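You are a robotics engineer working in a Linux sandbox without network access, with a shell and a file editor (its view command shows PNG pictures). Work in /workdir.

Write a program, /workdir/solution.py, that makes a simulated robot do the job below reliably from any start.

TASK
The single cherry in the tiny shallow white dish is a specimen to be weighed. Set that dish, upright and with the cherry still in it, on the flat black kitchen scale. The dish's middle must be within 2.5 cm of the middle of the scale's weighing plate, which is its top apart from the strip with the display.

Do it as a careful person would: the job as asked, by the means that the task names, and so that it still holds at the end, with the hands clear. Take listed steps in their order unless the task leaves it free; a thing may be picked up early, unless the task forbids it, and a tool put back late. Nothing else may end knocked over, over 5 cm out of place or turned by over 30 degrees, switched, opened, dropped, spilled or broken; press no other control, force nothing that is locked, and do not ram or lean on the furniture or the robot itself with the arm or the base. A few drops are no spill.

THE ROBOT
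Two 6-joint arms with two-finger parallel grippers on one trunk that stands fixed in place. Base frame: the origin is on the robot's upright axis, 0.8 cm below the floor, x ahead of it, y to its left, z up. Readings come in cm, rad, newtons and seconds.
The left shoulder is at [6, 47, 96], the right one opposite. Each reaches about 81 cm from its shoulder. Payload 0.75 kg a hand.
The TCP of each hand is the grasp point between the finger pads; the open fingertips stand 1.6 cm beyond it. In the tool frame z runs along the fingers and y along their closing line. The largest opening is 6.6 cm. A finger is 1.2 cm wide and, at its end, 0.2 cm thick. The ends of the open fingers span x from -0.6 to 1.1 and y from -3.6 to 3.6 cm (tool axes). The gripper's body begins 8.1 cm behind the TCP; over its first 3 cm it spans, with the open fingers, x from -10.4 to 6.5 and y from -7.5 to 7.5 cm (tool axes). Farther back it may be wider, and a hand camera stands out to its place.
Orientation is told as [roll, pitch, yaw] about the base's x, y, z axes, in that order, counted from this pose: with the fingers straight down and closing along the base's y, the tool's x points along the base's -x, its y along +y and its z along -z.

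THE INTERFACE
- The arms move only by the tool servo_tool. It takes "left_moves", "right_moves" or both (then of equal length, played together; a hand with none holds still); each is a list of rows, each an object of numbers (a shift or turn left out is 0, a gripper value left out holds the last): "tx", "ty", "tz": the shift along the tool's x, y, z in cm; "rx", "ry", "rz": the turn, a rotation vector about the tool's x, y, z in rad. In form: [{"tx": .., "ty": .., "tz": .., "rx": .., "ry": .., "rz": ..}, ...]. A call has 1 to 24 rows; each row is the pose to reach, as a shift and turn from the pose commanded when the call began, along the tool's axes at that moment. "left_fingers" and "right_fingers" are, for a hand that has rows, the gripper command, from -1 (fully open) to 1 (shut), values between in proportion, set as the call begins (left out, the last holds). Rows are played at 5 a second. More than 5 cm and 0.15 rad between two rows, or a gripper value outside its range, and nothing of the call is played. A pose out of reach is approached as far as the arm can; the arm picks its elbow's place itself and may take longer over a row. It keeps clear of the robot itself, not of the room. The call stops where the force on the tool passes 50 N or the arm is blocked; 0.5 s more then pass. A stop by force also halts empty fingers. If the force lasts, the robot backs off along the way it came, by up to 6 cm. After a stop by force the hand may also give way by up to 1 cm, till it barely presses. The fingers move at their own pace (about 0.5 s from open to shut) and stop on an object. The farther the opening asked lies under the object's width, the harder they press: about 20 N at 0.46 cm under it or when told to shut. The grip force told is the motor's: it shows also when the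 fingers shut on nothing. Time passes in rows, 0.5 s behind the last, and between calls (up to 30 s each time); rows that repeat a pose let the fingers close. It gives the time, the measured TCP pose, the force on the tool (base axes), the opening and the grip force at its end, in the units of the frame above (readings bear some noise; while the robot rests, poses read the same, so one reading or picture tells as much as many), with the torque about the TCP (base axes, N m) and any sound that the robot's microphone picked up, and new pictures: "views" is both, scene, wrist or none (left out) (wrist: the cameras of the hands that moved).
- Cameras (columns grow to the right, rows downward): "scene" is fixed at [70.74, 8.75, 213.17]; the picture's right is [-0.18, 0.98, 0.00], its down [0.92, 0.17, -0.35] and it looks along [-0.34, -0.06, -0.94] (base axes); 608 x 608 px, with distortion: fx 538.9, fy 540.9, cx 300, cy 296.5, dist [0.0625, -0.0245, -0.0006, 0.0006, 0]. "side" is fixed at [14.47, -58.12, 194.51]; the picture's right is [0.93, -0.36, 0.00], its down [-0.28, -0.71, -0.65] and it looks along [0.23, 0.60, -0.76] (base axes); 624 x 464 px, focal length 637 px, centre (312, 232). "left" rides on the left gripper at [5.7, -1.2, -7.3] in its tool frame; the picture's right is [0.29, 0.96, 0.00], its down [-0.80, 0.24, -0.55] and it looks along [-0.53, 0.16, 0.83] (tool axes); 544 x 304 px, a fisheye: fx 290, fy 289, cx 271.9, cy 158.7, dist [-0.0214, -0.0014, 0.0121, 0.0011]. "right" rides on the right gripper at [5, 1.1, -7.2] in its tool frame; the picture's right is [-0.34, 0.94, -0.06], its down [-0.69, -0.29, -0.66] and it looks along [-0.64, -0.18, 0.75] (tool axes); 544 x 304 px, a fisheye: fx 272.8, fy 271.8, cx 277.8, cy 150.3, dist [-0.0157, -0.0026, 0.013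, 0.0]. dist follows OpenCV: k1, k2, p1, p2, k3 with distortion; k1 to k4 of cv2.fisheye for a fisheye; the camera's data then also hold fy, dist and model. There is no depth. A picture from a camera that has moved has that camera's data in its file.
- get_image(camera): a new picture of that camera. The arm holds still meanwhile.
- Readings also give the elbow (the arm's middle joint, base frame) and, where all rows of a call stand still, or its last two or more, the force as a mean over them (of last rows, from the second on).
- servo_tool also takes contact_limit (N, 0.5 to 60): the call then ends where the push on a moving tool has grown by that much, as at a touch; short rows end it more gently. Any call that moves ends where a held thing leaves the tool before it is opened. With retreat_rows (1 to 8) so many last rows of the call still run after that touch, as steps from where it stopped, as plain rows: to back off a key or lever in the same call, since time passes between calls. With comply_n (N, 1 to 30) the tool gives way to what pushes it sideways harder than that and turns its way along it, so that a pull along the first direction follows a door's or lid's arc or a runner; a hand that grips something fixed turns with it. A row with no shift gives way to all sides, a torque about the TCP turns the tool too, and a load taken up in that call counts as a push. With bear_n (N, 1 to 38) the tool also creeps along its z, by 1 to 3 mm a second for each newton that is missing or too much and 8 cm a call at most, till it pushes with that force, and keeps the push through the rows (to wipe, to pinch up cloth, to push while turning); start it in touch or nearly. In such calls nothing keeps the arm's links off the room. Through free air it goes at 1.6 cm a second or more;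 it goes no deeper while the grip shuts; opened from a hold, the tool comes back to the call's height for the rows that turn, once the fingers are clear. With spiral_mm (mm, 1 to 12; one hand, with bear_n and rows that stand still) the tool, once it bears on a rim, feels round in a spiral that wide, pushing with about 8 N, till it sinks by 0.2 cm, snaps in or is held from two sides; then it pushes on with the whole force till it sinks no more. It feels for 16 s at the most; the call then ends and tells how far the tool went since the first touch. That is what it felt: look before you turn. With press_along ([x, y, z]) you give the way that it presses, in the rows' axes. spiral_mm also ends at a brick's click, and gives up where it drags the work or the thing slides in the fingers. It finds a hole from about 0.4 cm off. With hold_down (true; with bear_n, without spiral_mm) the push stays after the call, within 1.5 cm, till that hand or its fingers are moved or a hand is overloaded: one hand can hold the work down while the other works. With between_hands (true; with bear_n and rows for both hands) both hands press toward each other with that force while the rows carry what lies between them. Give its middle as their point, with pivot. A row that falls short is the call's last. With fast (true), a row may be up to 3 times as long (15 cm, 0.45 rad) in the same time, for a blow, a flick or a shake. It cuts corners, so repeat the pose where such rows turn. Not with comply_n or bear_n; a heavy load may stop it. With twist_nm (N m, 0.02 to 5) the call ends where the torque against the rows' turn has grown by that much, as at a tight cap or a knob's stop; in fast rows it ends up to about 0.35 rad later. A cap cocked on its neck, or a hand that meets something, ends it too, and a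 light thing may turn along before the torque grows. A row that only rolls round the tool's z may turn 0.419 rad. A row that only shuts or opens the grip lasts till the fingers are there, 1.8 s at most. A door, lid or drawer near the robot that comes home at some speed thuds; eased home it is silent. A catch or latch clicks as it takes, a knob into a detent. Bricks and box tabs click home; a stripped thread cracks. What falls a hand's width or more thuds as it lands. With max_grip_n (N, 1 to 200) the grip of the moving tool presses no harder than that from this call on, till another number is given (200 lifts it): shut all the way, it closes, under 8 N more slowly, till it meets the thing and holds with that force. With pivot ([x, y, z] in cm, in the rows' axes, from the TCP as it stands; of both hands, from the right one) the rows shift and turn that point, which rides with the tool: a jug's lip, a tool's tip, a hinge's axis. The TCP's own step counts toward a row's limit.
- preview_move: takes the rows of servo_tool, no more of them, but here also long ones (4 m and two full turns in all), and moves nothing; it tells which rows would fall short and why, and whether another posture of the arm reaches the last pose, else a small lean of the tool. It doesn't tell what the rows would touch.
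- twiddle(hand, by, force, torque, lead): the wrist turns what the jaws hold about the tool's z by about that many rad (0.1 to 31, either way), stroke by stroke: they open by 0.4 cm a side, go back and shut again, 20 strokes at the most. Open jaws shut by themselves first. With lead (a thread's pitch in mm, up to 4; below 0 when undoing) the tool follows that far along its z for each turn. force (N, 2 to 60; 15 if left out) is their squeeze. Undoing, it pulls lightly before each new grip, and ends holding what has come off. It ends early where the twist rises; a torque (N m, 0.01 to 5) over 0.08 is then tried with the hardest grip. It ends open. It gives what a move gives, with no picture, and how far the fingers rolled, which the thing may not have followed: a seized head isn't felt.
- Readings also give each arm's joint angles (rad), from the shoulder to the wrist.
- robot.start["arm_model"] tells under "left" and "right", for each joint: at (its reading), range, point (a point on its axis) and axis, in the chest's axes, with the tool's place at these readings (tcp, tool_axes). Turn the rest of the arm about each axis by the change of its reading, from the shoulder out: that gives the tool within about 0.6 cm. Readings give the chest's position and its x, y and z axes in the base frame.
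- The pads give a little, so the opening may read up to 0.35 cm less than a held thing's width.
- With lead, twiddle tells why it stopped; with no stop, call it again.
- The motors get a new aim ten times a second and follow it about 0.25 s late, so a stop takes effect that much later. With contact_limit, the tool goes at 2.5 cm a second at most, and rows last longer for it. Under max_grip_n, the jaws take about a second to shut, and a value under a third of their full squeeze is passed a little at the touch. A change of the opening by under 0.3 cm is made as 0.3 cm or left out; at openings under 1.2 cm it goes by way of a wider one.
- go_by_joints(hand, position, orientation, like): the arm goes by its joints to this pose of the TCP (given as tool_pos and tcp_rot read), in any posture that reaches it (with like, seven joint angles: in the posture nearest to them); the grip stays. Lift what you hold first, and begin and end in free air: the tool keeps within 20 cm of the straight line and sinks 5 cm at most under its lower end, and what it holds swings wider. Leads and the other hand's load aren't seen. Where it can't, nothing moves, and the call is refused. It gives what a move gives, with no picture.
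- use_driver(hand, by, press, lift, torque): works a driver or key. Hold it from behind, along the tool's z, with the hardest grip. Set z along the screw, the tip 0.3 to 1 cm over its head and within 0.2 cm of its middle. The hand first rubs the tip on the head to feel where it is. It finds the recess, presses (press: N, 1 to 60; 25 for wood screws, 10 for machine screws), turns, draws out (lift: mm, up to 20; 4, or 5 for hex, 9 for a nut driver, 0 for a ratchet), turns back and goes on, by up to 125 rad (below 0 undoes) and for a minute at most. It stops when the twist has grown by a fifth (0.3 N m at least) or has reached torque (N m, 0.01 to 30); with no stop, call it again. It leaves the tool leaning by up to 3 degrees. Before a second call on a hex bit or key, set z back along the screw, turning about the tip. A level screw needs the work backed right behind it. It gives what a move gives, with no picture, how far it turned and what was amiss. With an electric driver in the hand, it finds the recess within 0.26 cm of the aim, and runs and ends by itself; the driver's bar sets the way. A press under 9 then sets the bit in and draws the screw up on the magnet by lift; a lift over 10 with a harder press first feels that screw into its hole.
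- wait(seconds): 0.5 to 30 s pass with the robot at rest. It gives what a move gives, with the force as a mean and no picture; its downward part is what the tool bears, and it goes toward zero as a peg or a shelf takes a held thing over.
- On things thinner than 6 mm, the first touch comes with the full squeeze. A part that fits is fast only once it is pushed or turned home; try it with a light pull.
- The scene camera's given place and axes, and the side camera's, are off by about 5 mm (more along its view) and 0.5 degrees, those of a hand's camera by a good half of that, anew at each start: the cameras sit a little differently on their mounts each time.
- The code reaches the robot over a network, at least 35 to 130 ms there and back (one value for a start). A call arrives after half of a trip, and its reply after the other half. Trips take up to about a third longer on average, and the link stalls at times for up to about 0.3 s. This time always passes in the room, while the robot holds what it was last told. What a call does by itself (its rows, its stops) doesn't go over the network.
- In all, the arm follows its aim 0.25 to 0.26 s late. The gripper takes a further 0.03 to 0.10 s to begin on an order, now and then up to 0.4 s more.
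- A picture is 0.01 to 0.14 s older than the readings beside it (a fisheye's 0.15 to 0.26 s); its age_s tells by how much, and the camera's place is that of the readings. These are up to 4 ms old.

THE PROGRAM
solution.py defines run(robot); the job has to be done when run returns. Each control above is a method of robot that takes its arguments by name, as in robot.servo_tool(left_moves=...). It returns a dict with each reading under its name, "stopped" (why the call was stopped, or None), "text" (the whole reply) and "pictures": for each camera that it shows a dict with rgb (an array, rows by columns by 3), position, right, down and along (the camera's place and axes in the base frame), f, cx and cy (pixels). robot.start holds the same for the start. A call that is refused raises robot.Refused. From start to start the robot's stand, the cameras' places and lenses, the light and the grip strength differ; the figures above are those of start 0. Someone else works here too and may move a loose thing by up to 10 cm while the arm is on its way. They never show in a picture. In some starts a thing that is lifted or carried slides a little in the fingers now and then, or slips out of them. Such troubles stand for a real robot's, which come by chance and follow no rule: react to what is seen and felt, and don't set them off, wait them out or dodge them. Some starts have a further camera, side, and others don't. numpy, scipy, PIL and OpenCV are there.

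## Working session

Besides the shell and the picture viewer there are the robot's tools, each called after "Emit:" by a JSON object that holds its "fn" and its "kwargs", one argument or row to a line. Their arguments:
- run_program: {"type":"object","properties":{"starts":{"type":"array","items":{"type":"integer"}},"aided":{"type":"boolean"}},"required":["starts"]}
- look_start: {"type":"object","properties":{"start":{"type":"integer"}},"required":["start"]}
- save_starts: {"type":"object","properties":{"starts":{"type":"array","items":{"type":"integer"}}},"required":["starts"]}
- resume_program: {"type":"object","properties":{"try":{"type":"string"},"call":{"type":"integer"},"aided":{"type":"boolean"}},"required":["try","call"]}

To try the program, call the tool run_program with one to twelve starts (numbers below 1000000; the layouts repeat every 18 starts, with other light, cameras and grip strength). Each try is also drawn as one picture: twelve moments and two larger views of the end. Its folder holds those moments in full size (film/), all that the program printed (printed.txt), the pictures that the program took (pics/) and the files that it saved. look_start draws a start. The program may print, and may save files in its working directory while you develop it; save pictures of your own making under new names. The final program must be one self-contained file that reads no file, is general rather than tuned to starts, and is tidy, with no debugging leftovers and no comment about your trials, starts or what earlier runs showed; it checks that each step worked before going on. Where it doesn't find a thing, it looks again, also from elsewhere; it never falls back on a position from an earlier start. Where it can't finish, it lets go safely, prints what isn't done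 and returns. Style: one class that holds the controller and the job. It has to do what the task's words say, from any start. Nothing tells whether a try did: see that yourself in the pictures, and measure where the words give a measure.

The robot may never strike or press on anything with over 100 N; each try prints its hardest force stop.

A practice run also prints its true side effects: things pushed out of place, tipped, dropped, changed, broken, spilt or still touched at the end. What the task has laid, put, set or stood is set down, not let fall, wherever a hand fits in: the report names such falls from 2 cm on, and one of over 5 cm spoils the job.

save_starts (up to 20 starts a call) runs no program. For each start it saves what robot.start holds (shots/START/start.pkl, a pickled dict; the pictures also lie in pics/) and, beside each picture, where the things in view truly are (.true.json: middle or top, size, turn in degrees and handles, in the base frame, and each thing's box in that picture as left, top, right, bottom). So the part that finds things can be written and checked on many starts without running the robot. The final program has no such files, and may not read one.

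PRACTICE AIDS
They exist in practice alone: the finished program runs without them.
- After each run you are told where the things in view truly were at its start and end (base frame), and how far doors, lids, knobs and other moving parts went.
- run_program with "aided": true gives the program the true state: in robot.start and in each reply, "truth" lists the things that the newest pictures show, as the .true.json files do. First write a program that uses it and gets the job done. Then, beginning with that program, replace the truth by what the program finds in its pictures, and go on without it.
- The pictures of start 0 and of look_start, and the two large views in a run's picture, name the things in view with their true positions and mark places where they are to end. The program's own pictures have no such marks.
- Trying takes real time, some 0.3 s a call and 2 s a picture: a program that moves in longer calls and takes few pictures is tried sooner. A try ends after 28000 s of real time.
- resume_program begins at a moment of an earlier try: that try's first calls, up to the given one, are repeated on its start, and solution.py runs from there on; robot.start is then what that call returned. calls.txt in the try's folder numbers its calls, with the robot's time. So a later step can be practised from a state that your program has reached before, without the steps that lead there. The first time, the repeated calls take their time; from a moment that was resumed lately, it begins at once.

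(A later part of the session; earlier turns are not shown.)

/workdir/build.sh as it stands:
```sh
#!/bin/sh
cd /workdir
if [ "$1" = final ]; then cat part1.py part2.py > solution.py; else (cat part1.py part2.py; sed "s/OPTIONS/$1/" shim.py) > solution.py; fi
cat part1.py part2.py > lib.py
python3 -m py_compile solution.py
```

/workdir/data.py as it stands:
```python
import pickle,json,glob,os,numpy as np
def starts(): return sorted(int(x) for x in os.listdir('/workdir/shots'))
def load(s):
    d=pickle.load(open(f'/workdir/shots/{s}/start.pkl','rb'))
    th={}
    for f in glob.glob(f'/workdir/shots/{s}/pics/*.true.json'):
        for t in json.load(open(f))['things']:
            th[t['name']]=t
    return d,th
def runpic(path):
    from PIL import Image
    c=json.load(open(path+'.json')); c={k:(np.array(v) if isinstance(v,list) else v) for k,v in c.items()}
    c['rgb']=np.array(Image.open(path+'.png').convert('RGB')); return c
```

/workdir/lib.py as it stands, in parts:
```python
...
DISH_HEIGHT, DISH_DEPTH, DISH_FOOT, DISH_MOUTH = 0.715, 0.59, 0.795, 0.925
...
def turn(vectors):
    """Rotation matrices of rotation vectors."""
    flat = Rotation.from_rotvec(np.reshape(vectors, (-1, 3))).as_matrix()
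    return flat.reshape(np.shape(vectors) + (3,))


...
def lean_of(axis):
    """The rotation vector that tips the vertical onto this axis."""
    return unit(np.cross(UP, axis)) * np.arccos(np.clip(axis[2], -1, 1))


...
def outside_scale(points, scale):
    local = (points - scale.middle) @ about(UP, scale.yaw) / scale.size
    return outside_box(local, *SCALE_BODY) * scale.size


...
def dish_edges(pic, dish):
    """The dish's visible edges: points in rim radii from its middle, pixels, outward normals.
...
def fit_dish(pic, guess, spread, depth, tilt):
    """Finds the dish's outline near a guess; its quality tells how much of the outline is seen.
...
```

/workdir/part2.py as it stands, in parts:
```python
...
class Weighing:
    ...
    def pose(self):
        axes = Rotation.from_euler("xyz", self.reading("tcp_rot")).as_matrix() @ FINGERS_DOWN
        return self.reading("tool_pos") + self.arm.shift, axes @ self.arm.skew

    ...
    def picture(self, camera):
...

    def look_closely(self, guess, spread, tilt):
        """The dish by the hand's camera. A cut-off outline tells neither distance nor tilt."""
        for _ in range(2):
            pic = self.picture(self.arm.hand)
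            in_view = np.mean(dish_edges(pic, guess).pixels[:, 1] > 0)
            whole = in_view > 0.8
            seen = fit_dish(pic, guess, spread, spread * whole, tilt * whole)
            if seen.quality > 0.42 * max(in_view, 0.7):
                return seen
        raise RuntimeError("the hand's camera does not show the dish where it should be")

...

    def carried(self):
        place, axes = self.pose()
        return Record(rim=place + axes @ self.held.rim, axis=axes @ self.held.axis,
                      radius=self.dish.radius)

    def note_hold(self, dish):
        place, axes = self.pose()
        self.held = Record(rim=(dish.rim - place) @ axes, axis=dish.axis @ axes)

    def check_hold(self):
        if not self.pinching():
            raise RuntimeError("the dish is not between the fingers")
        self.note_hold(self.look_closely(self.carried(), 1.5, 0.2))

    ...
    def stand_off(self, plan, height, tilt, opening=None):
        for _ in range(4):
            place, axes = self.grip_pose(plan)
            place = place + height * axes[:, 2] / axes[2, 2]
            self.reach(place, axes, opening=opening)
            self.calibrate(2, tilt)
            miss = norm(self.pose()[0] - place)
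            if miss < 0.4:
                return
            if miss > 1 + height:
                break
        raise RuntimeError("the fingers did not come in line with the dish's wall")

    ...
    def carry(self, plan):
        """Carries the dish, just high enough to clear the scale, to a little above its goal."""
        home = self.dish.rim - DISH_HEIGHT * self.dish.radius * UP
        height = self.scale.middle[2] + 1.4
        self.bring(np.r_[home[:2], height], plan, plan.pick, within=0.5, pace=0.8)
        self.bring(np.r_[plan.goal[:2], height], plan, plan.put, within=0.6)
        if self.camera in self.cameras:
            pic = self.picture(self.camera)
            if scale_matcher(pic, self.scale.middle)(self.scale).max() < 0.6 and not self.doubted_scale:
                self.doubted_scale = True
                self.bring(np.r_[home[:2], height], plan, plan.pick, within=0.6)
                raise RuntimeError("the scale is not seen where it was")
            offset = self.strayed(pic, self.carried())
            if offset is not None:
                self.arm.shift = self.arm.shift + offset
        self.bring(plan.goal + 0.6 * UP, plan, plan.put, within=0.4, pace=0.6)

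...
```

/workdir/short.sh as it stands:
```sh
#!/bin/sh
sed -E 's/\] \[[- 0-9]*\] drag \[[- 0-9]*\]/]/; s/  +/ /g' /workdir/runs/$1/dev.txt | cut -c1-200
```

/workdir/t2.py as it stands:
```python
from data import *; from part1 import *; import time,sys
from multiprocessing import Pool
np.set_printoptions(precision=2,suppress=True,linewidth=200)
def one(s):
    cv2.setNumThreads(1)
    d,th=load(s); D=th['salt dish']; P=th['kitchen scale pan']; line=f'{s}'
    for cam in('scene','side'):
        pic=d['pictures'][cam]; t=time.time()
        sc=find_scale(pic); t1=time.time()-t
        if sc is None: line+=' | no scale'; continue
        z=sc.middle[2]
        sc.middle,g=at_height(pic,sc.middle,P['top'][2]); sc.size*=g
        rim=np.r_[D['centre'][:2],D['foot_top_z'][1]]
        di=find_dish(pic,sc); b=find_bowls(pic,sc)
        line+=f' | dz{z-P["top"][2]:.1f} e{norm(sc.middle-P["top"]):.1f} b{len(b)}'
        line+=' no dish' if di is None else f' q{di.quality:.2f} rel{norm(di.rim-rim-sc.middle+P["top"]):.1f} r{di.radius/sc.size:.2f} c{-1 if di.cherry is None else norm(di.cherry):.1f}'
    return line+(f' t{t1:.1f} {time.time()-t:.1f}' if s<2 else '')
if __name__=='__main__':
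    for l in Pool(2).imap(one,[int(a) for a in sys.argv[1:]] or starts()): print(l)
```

```bash
cd /workdir && export OMP_NUM_THREADS=1 OPENBLAS_NUM_THREADS=1 && ./build.sh && ./short.sh 007_start8 && ls runs/007_start8 runs/007_start8/pics
```

```text
start dish [43.2, 4.5, 108.1] 0 pan [56.4, 15.9, 108.8] 175.0
survey
 scene plate [ 56.76 15.17 108.67] dish [ 43.48 3.87 109.2 ] r3.49 [-0.07 0.04 0. ] 
transfer
plan left side -1 lean 35 pick -49 put -46 [ 56.76 15.17 108.67] cost 0.3
face_dish
 t10.2 l 4 [ 28.15 46.89 120.64] err [ 0.17 -0.05 -0.17] F5 o 6.6 
 t11.7 r 4 [ 28.15 -47.09 120.56] err [ 0.17 -0.1 -0.25] F6 o 6.6 
 t15.3 l 14 [ 16.64 28.05 121.01] err [-0.32 0.1 0.2 ] F13 o 6.6 
 t18.0 l 10 [ 36.15 8.43 118.81] err [ 0.06 0.03 -0.27] F20 o 6.6 cherry [43.2, 4.5, 108.5] 
 fit fixed (3.5, 6, 0) q0.94 [-0.01 0. -0.01] [-0. -0.] 
 fit hand (4.5, 4.5, 0.13) q0.92 [ 0.2 1.85 -0.45] [2.96 0.34] 
 cal [-0.26 -1.34 0.25] [ 1.09 -2.34 -1.5 ]
plan left side -1 lean 35 pick -49 put -46 [ 56.76 15.17 108.67] cost 0.4
take
 t21.5 l 8 [ 39.04 4.35 112.05] err [ 0.14 0.04 -0.25] F7 o 2.44 
 fit hand (2, 2, 0.13) q0.86 [0.16 0.21 0.12] [ 0.28 -0.29] 
 cal [-0.4 -1.53 0.16] [ 1.42 -2.35 -1.73]
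 t23.7 l 5 [ 41.43 3.3 108.94] err [ 0.02 0.02 -0.04] F7 o 2.44 cherry [43.4, 4.6, 108.5] 
 fit hand (2, 2, 0) q0.76 [0. 0.16 0.18] [-0.08 -0.21] 
 cal [-0.41 -1.69 -0.01] [ 1.54 -2.17 -1.74]
 t25.4 l 3 [ 41.45 3.26 108.96] err [ 0.02 -0.04 0.02] F3 o 0.4 dish [43.3, 4.7, 108.2] 1 cherry [43.0, 5.8, 108.6] 
 fit hand (1.5, 1.5, 0.2) q0.61 [0.06 0.13 0.12] [-0.17 -1.4 ] 
carry
 t28.0 l 6 [ 41.41 3.16 112.32] err [0.01 0.05 0.06] F28 o 0.36 dish [43.6, 4.5, 111.1] 4 cherry [49.0, -4.8, 108.2] 
 fit hand (1.5, 1.5, 0.2) q0.57 [ 0.32 -0.08 -0.47] [-3.28 -2.39] cherry [49.0, -4.9, 108.2] 
 t32.6 l 16 [ 54.51 14.32 112.67] err [ 0.04 -0.04 -0.04] F32 o 0.32 dish [56.7, 16.1, 111.4] 1 cherry [49.5, -4.9, 108.0] 
 fit hand (1.5, 1.5, 0.2) q0.59 [ 0.05 0.01 -0.03] [ 0.26 -0.14] 
 fit fixed (3.5, 6, 0) q0.82 [-0.06 0.31 -1. ] [ 0.26 -0.14] 
 t35.2 l 3 [ 54.25 13.9 111.71] err [-0.06 -0.12 -0.26] F35 o 0.32 dish [56.4, 15.6, 110.5] 0 
 fit hand (1.5, 1.5, 0.2) q0.59 [0. 0.02 0.01] [-0.48 0.57] 
set_down
 t36.9 l 2 [ 54.24 13.89 111.28] err [-0.01 -0.01 0.07] F34 o 0.32 dish [56.4, 15.6, 110.1] 1 
 t38.1 l 2 [ 54.24 13.96 111.3 ] err [-0.01 0.06 0.59] F25 o 0.32 dish [56.4, 15.7, 110.1] 1 
 t39.2 l 2 [ 54.17 14.01 111.28] err [-0.08 0.11 1.07] F33 o 0.36 dish [56.4, 15.7, 110.1] 2 
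withdraw
 t40.6 l 3 [ 54.14 14.03 111.18] err [-0.03 0.02 -0.1 ] F29 o 2.04 dish [56.3, 15.7, 110.0] 0 
 t42.8 l 7 [ 53.03 14.52 115.3 ] err [-0.05 0.03 0.29] F31 o 2.04 
 t44.9 l 6 [ 47.49 17.54 123.65] err [ 0.03 -0.01 -0.01] F14 o 2.04 
 t48.7 l 15 [ 22.98 32.83 120.41] err [ 0.07 -0.12 -0.4 ] F14 o 2.04 
survey
 t67.5 l 8 [ 13.88 26.79 121.03] err [-0.09 0.28 0.22] F11 o 2.04 
 t71.5 r 16 [ 13.66 -26.78 121.05] err [-0.31 -0.27 0.24] F12 o 6.6 
 scene plate [ 56.76 15.17 108.67] dish [ 43.48 3.87 109.2 ] r3.49 [-0.07 0.04 0. ] 
runs/007_start8:
calls.txt
dev.txt
film
film.png
fits.pkl
moves.pkl
pics
printed.txt
solution.py

runs/007_start8/pics:
000_left.json
000_left.png
000_right.json
000_right.png
000_scene.json
000_scene.png
000_side.json
000_side.png
001_scene.json
001_scene.png
008_scene.json
008_scene.png
009_left.json
009_left.png
011_left.json
011_left.png
014_left.json
014_left.png
016_left.json
016_left.png
018_left.json
018_left.png
021_left.json
021_left.png
022_scene.json
022_scene.png
024_left.json
024_left.png
034_scene.json
034_scene.png
035_side.json
035_side.png
040_scene.json
040_scene.png
041_side.json
041_side.png
```

```bash
cd /workdir && export OMP_NUM_THREADS=1 OPENBLAS_NUM_THREADS=1 && time python3 t2.py
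```

```text
Still running in the background as job /tmp/bash_jobs.1000/321f7fead902 (pid 3412).
```

```bash
cat /tmp/bash_jobs.1000/321f7fead902/stdout /tmp/bash_jobs.1000/321f7fead902/stderr
```

```text
0 | dz-0.1 e1.0 b4 q0.97 rel0.2 r3.35 c0.0 | dz-0.7 e0.4 b6 q0.96 rel0.1 r3.33 c0.1 t5.8 9.4
1 | dz0.2 e0.5 b4 q0.98 rel0.1 r3.35 c0.1 | dz0.1 e0.4 b5 q0.96 rel0.2 r3.44 c0.1 t5.8 9.5
2 | dz0.0 e1.7 b5 q0.99 rel0.1 r3.39 c0.1 | dz0.8 e0.3 b6 q0.88 rel0.2 r3.30 c0.1
3 | dz-0.2 e0.2 b6 q0.99 rel0.1 r3.32 c0.0 | dz0.1 e0.3 b3 q0.96 rel0.3 r3.31 c0.1
4 | dz-0.5 e0.5 b5 q0.99 rel0.1 r3.33 c0.1 | dz-0.3 e0.1 b4 q0.97 rel0.3 r3.34 c0.0
5 | dz-0.7 e1.0 b4 q0.97 rel0.3 r3.41 c0.1 | dz-0.3 e1.3 b4 q0.97 rel0.5 r3.31 c0.3
6 | dz0.2 e0.6 b5 q0.78 rel0.2 r3.33 c0.0 | dz-0.5 e1.0 b6 q0.97 rel0.1 r3.35 c0.1
7 | dz0.3 e0.5 b3 q0.98 rel0.4 r3.35 c0.1 | dz0.3 e0.3 b3 q0.91 rel0.2 r3.35 c0.1
8 | dz-0.1 e0.8 b6 q0.98 rel0.1 r3.35 c0.1 | dz0.3 e0.5 b6 q0.96 rel0.2 r3.32 c0.0
9 | dz-0.9 e2.0 b5 q0.97 rel0.3 r3.38 c0.1 | dz-0.2 e1.1 b3 q0.96 rel0.2 r3.32 c0.5
10 | dz-0.5 e0.4 b6 q0.98 rel0.1 r3.31 c0.1 | dz0.0 e0.6 b1 q0.95 rel0.2 r3.32 c0.1
11 | dz-0.4 e1.2 b5 q0.98 rel0.2 r3.32 c0.1 | dz-0.5 e0.6 b2 q0.95 rel0.1 r3.32 c0.1
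12 | dz-0.2 e0.4 b6 q0.98 rel0.1 r3.30 c0.0 | dz-0.5 e0.5 b6 q0.96 rel0.1 r3.36 c0.1
13 | dz0.3 e1.6 b6 q0.98 rel0.2 r3.31 c0.1 | dz0.1 e0.4 b5 q0.97 rel0.1 r3.34 c0.1
14 | dz0.1 e0.9 b6 q0.98 rel0.1 r3.35 c0.0 | dz-0.2 e0.7 b4 q0.87 rel0.1 r3.30 c0.1
15 | dz-0.3 e0.7 b6 q0.97 rel0.1 r3.39 c0.1 | dz0.3 e1.0 b5 q0.91 rel0.4 r3.30 c0.1
16 | dz0.1 e0.7 b2 q0.97 rel0.2 r3.31 c0.0 | dz0.1 e0.7 b5 q0.96 rel0.2 r3.33 c0.1
17 | dz0.1 e0.4 b6 q0.98 rel0.1 r3.29 c0.0 | dz0.0 e0.5 b6 q0.94 rel0.1 r3.33 c0.1
18 | dz-0.4 e0.8 b4 q0.98 rel0.1 r3.35 c0.1 | dz-0.7 e0.4 b6 q0.89 rel0.2 r3.30 c0.1
19 | dz1.0 e1.4 b4 q0.97 rel0.3 r3.35 c0.1 | dz0.3 e0.1 b0 q0.97 rel0.0 r3.36 c0.1
20 | dz0.5 e1.1 b5 q0.97 rel0.1 r3.30 c0.0 | dz0.3 e0.5 b3 q0.97 rel0.3 r3.32 c0.2
21 | dz-0.1 e0.4 b6 q0.98 rel0.3 r3.40 c0.1 | dz-0.2 e0.8 b6 q0.96 rel0.1 r3.34 c0.1
22 | dz-0.6 e0.4 b3 q0.98 rel0.2 r3.39 c0.1 | dz-0.1 e0.8 b6 q0.97 rel0.3 r3.30 c0.1
23 | dz-0.8 e0.6 b6 q0.97 rel0.2 r3.40 c0.2 | dz-0.7 e0.8 b2 q0.95 rel0.1 r3.30 c0.1
24 | dz0.1 e1.8 b6 q0.97 rel0.3 r3.37 c0.2 | dz0.1 e0.7 b5 q0.96 rel0.3 r3.31 c0.1
25 | dz0.2 e0.6 b3 q0.98 rel0.1 r3.30 c0.1 | dz-0.1 e0.9 b3 q0.94 rel0.1 r3.33 c0.1
26 | dz-0.0 e0.8 b6 q0.98 rel0.2 r3.33 c0.0 | dz0.1 e0.6 b6 q0.92 rel0.2 r3.33 c0.1
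27 | dz-0.5 e1.5 b4 q0.98 rel0.0 r3.37 c0.0 | dz-0.5 e0.9 b5 q0.97 rel0.1 r3.34 c0.1
28 | dz-0.4 e1.0 b6 q0.99 rel0.2 r3.32 c0.0 | dz0.2 e1.1 b6 q0.91 rel0.3 r3.28 c0.1
29 | dz-0.3 e0.8 b5 q0.99 rel0.2 r3.31 c0.1 | dz-0.0 e0.5 b6 q0.95 rel0.3 r3.28 c0.1
30 | dz0.2 e1.0 b6 q0.99 rel0.2 r3.32 c0.0 | dz-0.1 e0.4 b5 q0.97 rel0.1 r3.34 c0.1
31 | dz0.4 e1.4 b6 q0.98 rel0.2 r3.33 c0.0 | dz0.1 e0.2 b4 q0.95 rel0.1 r3.33 c0.2
32 | dz-0.1 e1.3 b6 q0.98 rel0.1 r3.30 c0.1 | dz-0.3 e0.4 b4 q0.96 rel0.1 r3.33 c0.1
33 | dz-0.4 e1.2 b6 q0.97 rel0.3 r3.34 c0.1 | dz-0.6 e0.5 b6 q0.86 rel0.1 r3.29 c0.1
34 | dz0.4 e0.7 b5 q0.98 rel0.1 r3.32 c0.0 | dz0.4 e0.5 b6 q0.96 rel0.2 r3.29 c0.2
35 | dz0.1 e0.6 b6 q0.95 rel0.2 r3.31 c0.1 | dz0.2 e0.3 b6 q0.92 rel0.2 r3.29 c0.1
36 | dz-0.8 e0.3 b6 q0.98 rel0.2 r3.31 c0.0 | dz-0.4 e0.5 b6 q0.75 rel0.2 r3.27 c0.1
37 | dz0.9 e2.0 b5 q0.98 rel0.4 r3.36 c0.1 | dz0.6 e0.8 b3 q0.96 rel0.1 r3.32 c0.2
38 | dz0.1 e0.8 b3 q0.98 rel0.1 r3.35 c0.1 | dz0.3 e0.7 b5 no dish
39 | dz-0.2 e0.9 b6 q0.98 rel0.2 r3.37 c0.1 | dz0.2 e0.6 b1 q0.94 rel0.2 r3.28 c0.0
40 | dz-0.4 e0.7 b6 q0.98 rel0.3 r3.31 c0.0 | dz-0.1 e0.6 b6 q0.97 rel0.3 r3.34 c0.1
41 | dz-1.4 e1.9 b6 q0.99 rel0.0 r3.34 c0.1 | dz-0.2 e0.2 b5 q0.98 rel0.3 r3.34 c0.1
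42 | dz-0.2 e1.1 b6 q0.99 rel0.1 r3.36 c0.1 | dz0.2 e0.2 b6 q0.98 rel0.3 r3.34 c0.0
43 | dz-0.1 e0.7 b6 q0.97 rel0.2 r3.33 c0.1 | no scale
44 | dz0.2 e1.3 b4 q0.98 rel0.1 r3.30 c0.1 | dz-0.2 e0.8 b6 q0.96 rel0.1 r3.31 c0.2
45 | dz-0.8 e0.4 b5 q0.99 rel0.1 r3.44 c0.1 | dz0.5 e2.4 b2 q0.97 rel0.6 r3.32 c0.1
46 | dz-0.2 e0.5 b6 q0.98 rel0.1 r3.33 c0.0 | dz-0.0 e0.2 b3 q0.95 rel0.2 r3.31 c0.0
47 | dz-0.3 e0.8 b6 q0.99 rel0.3 r3.32 c0.0 | dz-0.4 e0.3 b5 q0.98 rel0.2 r3.32 c0.1
48 | dz-0.4 e0.2 b3 q0.97 rel0.0 r3.35 c0.0 | dz0.1 e0.5 b3 q0.94 rel0.2 r3.36 c0.1
49 | dz0.3 e1.0 b6 q0.98 rel0.1 r3.34 c0.1 | dz0.1 e0.4 b6 q0.91 rel0.1 r3.31 c0.1
50 | dz0.4 e0.9 b6 q0.97 rel0.2 r3.36 c0.1 | dz0.1 e1.1 b1 q0.97 rel0.3 r3.31 c0.2
51 | dz-0.1 e0.4 b4 q0.98 rel0.3 r3.31 c0.0 | dz-0.7 e0.9 b6 q0.90 rel0.1 r3.31 c0.0
52 | dz0.7 e0.8 b5 q0.98 rel0.1 r3.32 c0.1 | dz0.2 e1.2 b6 q0.85 rel0.1 r3.31 c0.1
53 | dz-0.1 e0.8 b5 q0.98 rel0.1 r3.32 c0.1 | dz-0.2 e1.0 b3 q0.93 rel0.1 r3.29 c0.1

real	9m53.869s
user	19m7.595s
sys	0m26.865s
```

```bash
cd /workdir && python3 -c "
from PIL import Image
import json
a=Image.open('runs/007_start8/pics/040_scene.png').convert('RGB'); b=Image.open('runs/007_start8/pics/011_left.png').convert('RGB'); c=Image.open('runs/007_start8/pics/018_left.png').convert('RGB')
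S=Image.new('RGB',(900+544,900)); S.paste(a.crop((150,180,500,530)).resize((900,900),Image.LANCZOS),(0,0)); S.paste(b,(900,0)); S.paste(c,(900,304)); S.save('pics/sheet.png')
from data import *
for s in (0,3,8,20):
    d,th=load(s)
    for k,t in th.items(): print(s,k,{a:b for a,b in t.items() if a not in('name','box')})
    if s==0: print()
" | cut -c1-260 | head -50; python3 -c "
import pickle
for r in ('007_start8','007_start0','007_start3','007_start5'):
  F=pickle.load(open('/workdir/runs/'+r+'/fits.pkl','rb'))
  print([t for t in F[2][4] if t['name'] in('cherry','salt dish')])
"
```

```text
0 salt dish {'centre': [41.9, -13.9, 108.2], 'size': [6.8, 6.6, 2.4], 'yaw': 32.0, 'tilt': 0, 'foot_top_z': [107.0, 109.4]}
0 kitchen scale pan {'top': [53.9, -1.5, 108.9], 'size': [15.5, 14.9], 'yaw': -180.0}
0 strawberry {'centre': [53.2, -30.2, 109.8], 'size': [2.8, 2.8, 3.1], 'yaw': -3.0, 'tilt': 18, 'foot_top_z': [107.8, 111.8]}
0 dessert bowl {'centre': [42.9, -35.2, 110.1], 'size': [13.6, 13.2, 6.3], 'yaw': 123.0, 'tilt': 0, 'foot_top_z': [107.0, 113.2]}
0 russet apple {'centre': [53.4, -54.3, 110.4], 'size': [7.0, 7.0, 6.0], 'yaw': 160.0, 'tilt': 1, 'foot_top_z': [107.3, 113.5]}
0 half baguette {'centre': [55.6, -48.7, 121.1], 'corners': [[37.3, -50.3, 120.6], [74.0, -50.0, 121.1], [74.1, -47.4, 121.7], [37.2, -47.7, 121.2]], 'top_z': 124.8}
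0 glass fruit bowl {'centre': [57.8, -54.3, 112.9], 'size': [25.1, 24.4, 11.8], 'yaw': 59.0, 'tilt': 0, 'foot_top_z': [107.0, 118.8]}

3 salt dish {'centre': [55.7, 42.7, 103.7], 'size': [6.6, 6.4, 2.3], 'yaw': 121.0, 'tilt': 0, 'foot_top_z': [102.5, 104.9]}
3 kitchen scale pan {'top': [44.0, 54.6, 104.4], 'size': [15.0, 14.4], 'yaw': -91.0}
3 memo pencil {'centre': [27.4, 91.7, 128.5], 'size': [0.8, 0.8, 7.7], 'yaw': -64.0, 'tilt': 1, 'foot_top_z': [124.7, 132.4]}
3 postcard {'centre': [35.7, 68.1, 102.5], 'size': [10.2, 7.2, 0.1], 'yaw': -1.0, 'tilt': 0, 'foot_top_z': [102.5, 102.6]}
3 postcard rack {'centre': [36.9, 77.9, 106.5], 'size': [7.4, 8.2, 7.9], 'yaw': -91.0, 'tilt': 0, 'foot_top_z': [102.5, 110.4]}
3 seed booklet cover {'centre': [39.0, 86.0, 109.0], 'handles': [[39.0, 83.0, 113.3]], 'moves': 'turns', 'axis': [-0.01, 0.0, -1.0], 'pivot': [39.0, 89.4, 109.0], 'now': 0.0, 'shut_open': [0.0, 175.0]}
3 seed booklet {'centre': [39.5, 86.0, 109.0], 'size': [6.7, 0.9, 11.8], 'yaw': -91.0, 'tilt': 1, 'foot_top_z': [103.1, 114.9]}
3 receipt book cover {'centre': [41.7, 85.9, 109.6], 'handles': [[41.7, 82.9, 114.6]], 'moves': 'turns', 'axis': [-0.02, 0.0, -1.0], 'pivot': [41.8, 89.4, 109.6], 'now': -0.0, 'shut_open': [0.0, 175.0]}
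3 receipt book {'centre': [42.2, 86.0, 109.7], 'size': [6.7, 0.9, 13.0], 'yaw': -91.0, 'tilt': 1, 'foot_top_z': [103.1, 116.2]}
3 stamp book cover {'centre': [44.3, 85.9, 110.2], 'handles': [[44.3, 82.9, 115.8]], 'moves': 'turns', 'axis': [-0.01, 0.0, -1.0], 'pivot': [44.4, 89.3, 110.2], 'now': 0.0, 'shut_open': [0.0, 175.0]}
3 stamp book {'centre': [44.9, 85.9, 110.3], 'size': [6.8, 0.9, 14.3], 'yaw': -91.0, 'tilt': 1, 'foot_top_z': [103.1, 117.4]}
3 kitchen scale tare button {'centre': [33.2, 49.2, 104.5], 'handles': [[33.2, 49.2, 104.6]], 'moves': 'slides', 'axis': [0.0, 0.0, -1.0], 'now': -0.0, 'shut_open': [0.0, 0.2]}
3 letter box {'centre': [44.7, 85.9, 105.6], 'size': [8.7, 15.4, 6.2], 'yaw': -91.0, 'tilt': 0, 'foot_top_z': [102.5, 108.7]}
8 salt dish {'centre': [43.2, 4.5, 108.1], 'size': [6.9, 6.7, 2.4], 'yaw': 27.0, 'tilt': 0, 'foot_top_z': [106.9, 109.3]}
8 kitchen scale pan {'top': [56.4, 15.9, 108.8], 'size': [15.6, 15.0], 'yaw': 175.0}
8 postcard {'centre': [41.3, -62.6, 106.9], 'size': [15.8, 11.2, 0.1], 'yaw': -115.0, 'tilt': 0, 'foot_top_z': [106.9, 106.9]}
8 russet apple {'centre': [58.3, -33.8, 110.6], 'size': [7.6, 7.6, 6.5], 'yaw': -148.0, 'tilt': 2, 'foot_top_z': [107.2, 114.1]}
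8 half baguette {'centre': [56.0, -35.5, 125.9], 'corners': [[40.5, -35.6, 125.7], [70.4, -38.4, 126.4], [70.8, -34.6, 126.3], [41.3, -32.7, 126.0]], 'top_z': 129.7}
8 glass fruit bowl {'centre': [55.8, -37.5, 112.8], 'size': [25.3, 24.6, 11.9], 'yaw': 54.0, 'tilt': 0, 'foot_top_z': [106.9, 118.8]}
8 kitchen scale tare button {'centre': [51.5, 27.5, 108.9], 'handles': [[51.5, 27.5, 109.1]], 'moves': 'slides', 'axis': [0.0, 0.0, -1.0], 'now': -0.0, 'shut_open': [0.0, 0.2]}
8 strawberry {'centre': [39.9, -16.4, 109.0], 'size': [3.1, 3.1, 3.4], 'yaw': 9.0, 'tilt': 2, 'foot_top_z': [107.3, 110.8]}
8 sideboard linen drawer {'centre': [42.7, -62.6, 90.1], 'handles': [[24.7, -61.1, 91.9]], 'moves': 'slides', 'axis': [-1.0, 0.08, 0.0], 'now': 5.31, 'shut_open': [0.0, 32.1]}
20 salt dish {'centre': [53.3, 2.5, 103.5], 'size': [6.6, 6.4, 2.4], 'yaw': 78.0, 'tilt': 0, 'foot_top_z': [102.3, 104.6]}
20 kitchen scale pan {'top': [52.8, 19.3, 104.1], 'size': [15.1, 14.4], 'yaw': -134.0}
20 kitchen scale tare button {'centre': [41.2, 22.6, 104.3], 'handles': [[41.2, 22.6, 104.4]], 'moves': 'slides', 'axis': [0.0, 0.0, -1.0], 'now': -0.0, 'shut_open': [0.0, 0.2]}
20 postcard {'centre': [64.3, 42.1, 108.1], 'size': [15.3, 10.8, 0.1], 'yaw': -44.0, 'tilt': 90, 'foot_top_z': [102.7, 113.5]}
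20 postcard rack {'centre': [63.5, 41.3, 106.3], 'size': [7.4, 8.2, 7.9], 'yaw': -134.0, 'tilt': 0, 'foot_top_z': [102.3, 110.2]}
20 kitchen scale {'centre': [51.5, 20.6, 103.2], 'size': [17.5, 22.7, 1.9], 'yaw': -134.0, 'tilt': 0, 'foot_top_z': [102.3, 104.1]}
20 seed booklet cover {'centre': [70.5, 45.8, 108.8], 'handles': [[68.5, 43.6, 113.2]], 'moves': 'turns', 'axis': [-0.01, 0.01, -1.0], 'pivot': [72.9, 48.3, 108.8], 'now': 0.0, 'shut_open': [0.0, 175.0]}
20 seed booklet {'centre': [71.0, 45.5, 108.8], 'size': [6.8, 0.9, 11.8], 'yaw': -134.0, 'tilt': 1, 'foot_top_z': [102.9, 114.7]}
20 receipt book cover {'centre': [72.5, 43.9, 109.4], 'handles': [[70.5, 41.7, 114.4]], 'moves': 'turns', 'axis': [-0.01, 0.01, -1.0], 'pivot': [74.9, 46.4, 109.4], 'now': -0.0, 'shut_open': [0.0, 175.0]}
20 receipt book {'centre': [72.9, 43.6, 109.5], 'size': [6.8, 0.9, 13.1], 'yaw': -134.0, 'tilt': 1, 'foot_top_z': [102.9, 116.0]}
[{'name': 'salt dish', 'centre': [43.2, 4.5, 108.1], 'size': [6.9, 6.7, 2.4], 'yaw': 27.0, 'tilt': 0, 'foot_top_z': [106.9, 109.3]}, {'name': 'cherry', 'centre': [43.2, 4.5, 108.5], 'size': [2.5, 2.5, 2.3], 'yaw': 175.0, 'tilt': 0, 'foot_top_z': [107.3, 109.6]}]
[{'name': 'salt dish', 'centre': [41.9, -13.9, 108.2], 'size': [6.8, 6.6, 2.4], 'yaw': 32.0, 'tilt': 0, 'foot_top_z': [107.0, 109.4]}, {'name': 'cherry', 'centre': [41.9, -13.9, 108.5], 'size': [2.5, 2.5, 2.3], 'yaw': -180.0, 'tilt': 0, 'foot_top_z': [107.4, 109.7]}]
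[{'name': 'salt dish', 'centre': [55.7, 42.7, 103.7], 'size': [6.6, 6.4, 2.3], 'yaw': 121.0, 'tilt': 0, 'foot_top_z': [102.5, 104.9]}, {'name': 'cherry', 'centre': [55.7, 42.7, 104.0], 'size': [2.4, 2.4, 2.2], 'yaw': -91.0, 'tilt': 0, 'foot_top_z': [102.9, 105.1]}]
[{'name': 'salt dish', 'centre': [46.4, 66.0, 107.0], 'size': [6.7, 6.6, 2.4], 'yaw': 119.0, 'tilt': 0, 'foot_top_z': [105.8, 108.2]}, {'name': 'cherry', 'centre': [46.4, 66.0, 107.3], 'size': [2.5, 2.5, 2.2], 'yaw': -93.0, 'tilt': 0, 'foot_top_z': [106.2, 108.4]}]
```

View /workdir/pics/sheet.png

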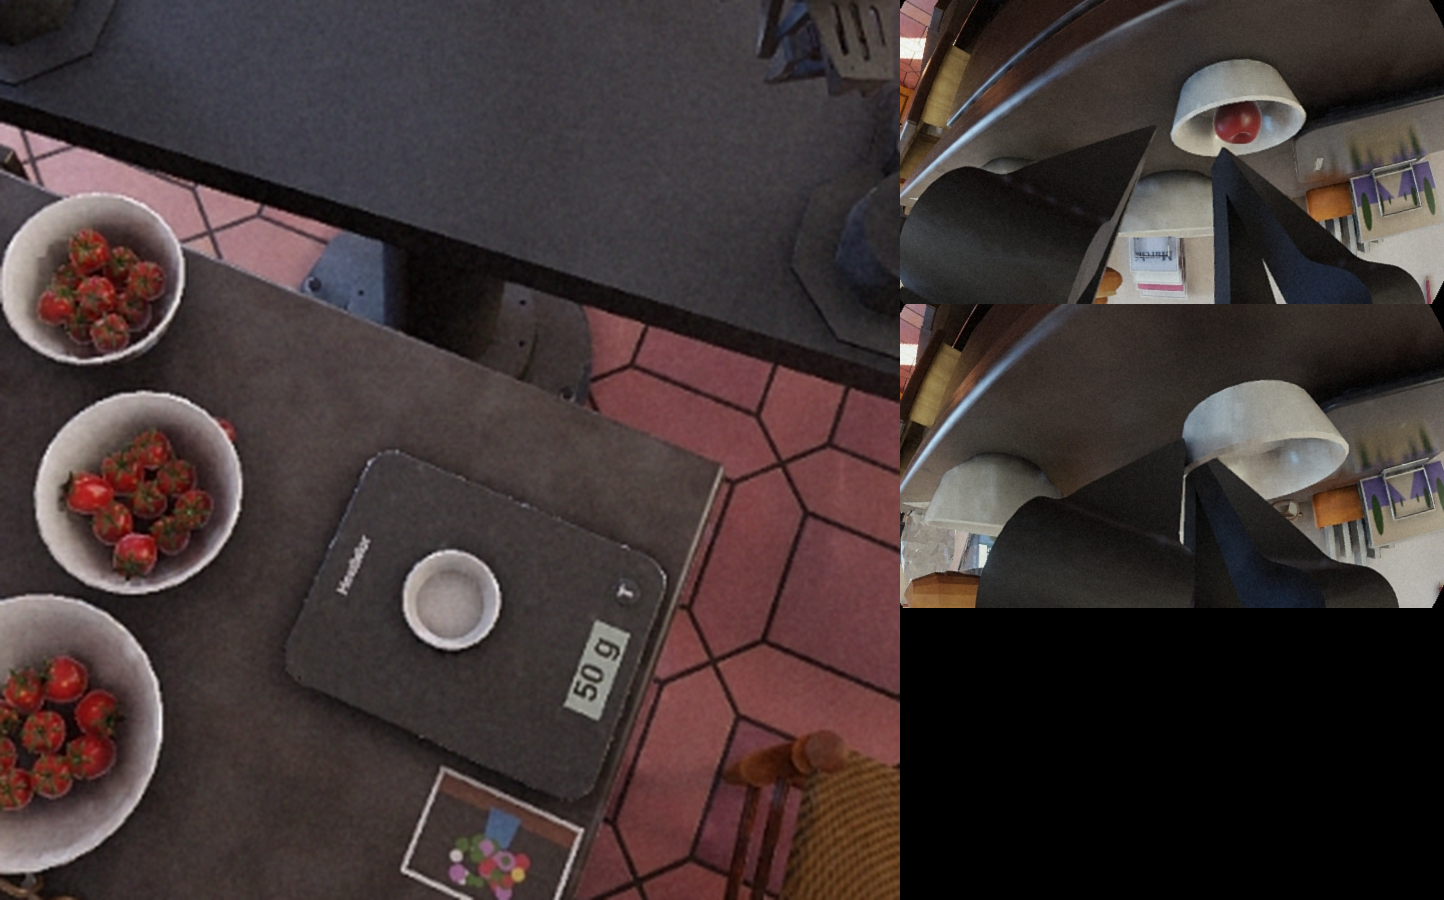

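```bash
cd /workdir && python3 - <<'E'
import re
p=open('part2.py').read()
old=p[p.index("    def look_closely"):p.index("    def carried")]
new='''    def look_closely(self, guess, spread, depth, tilt):
        """The dish by the hand's camera, or None. A cut-off outline tells no distance or tilt."""
        for _ in range(2):
            pic = self.picture(self.arm.hand)
            in_view = np.mean(dish_edges(pic, guess).pixels[:, 1] > 0)
            whole = in_view > 0.8
            seen = fit_dish(pic, guess, spread, depth * whole, tilt * whole)
            if seen.quality > 0.45 * max(in_view, 0.7):
                return seen
        return None

    def calibrate(self, spread, tilt):
        """Measures the hand's pose against the dish, which is level unless it lies on an edge."""
        seen, (place, axes) = self.look_closely(self.dish, spread, spread, tilt), self.pose()
        if seen is None:
            raise RuntimeError("the hand's camera does not show the dish where it was")
        level = abs(outside_scale(self.dish.rim, self.scale)) > DISH_FOOT * self.dish.radius
        fix = turn(-lean_of(seen.axis) * level)
        self.arm.skew = self.arm.skew @ axes.T @ fix @ axes
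        self.arm.shift = self.arm.shift + self.dish.rim - place - fix @ (seen.rim - place)
        self.dish.axis = fix @ seen.axis

'''
p=p.replace(old,new)
p=p.replace("self.note_hold(self.look_closely(self.carried(), 1.5, 0.2))","self.note_hold(self.look_closely(self.carried(), 1.8, 1.3, 0.12) or self.carried())")
p=p.replace("self.calibrate(2, tilt)","self.calibrate(1 + 0.3 * height, tilt)")
p=p.replace("self.scale.middle[2] + 1.4","self.scale.middle[2] + 1.7")
open('part2.py','w').write(p)
E
./build.sh
```

```text
(no output)
```

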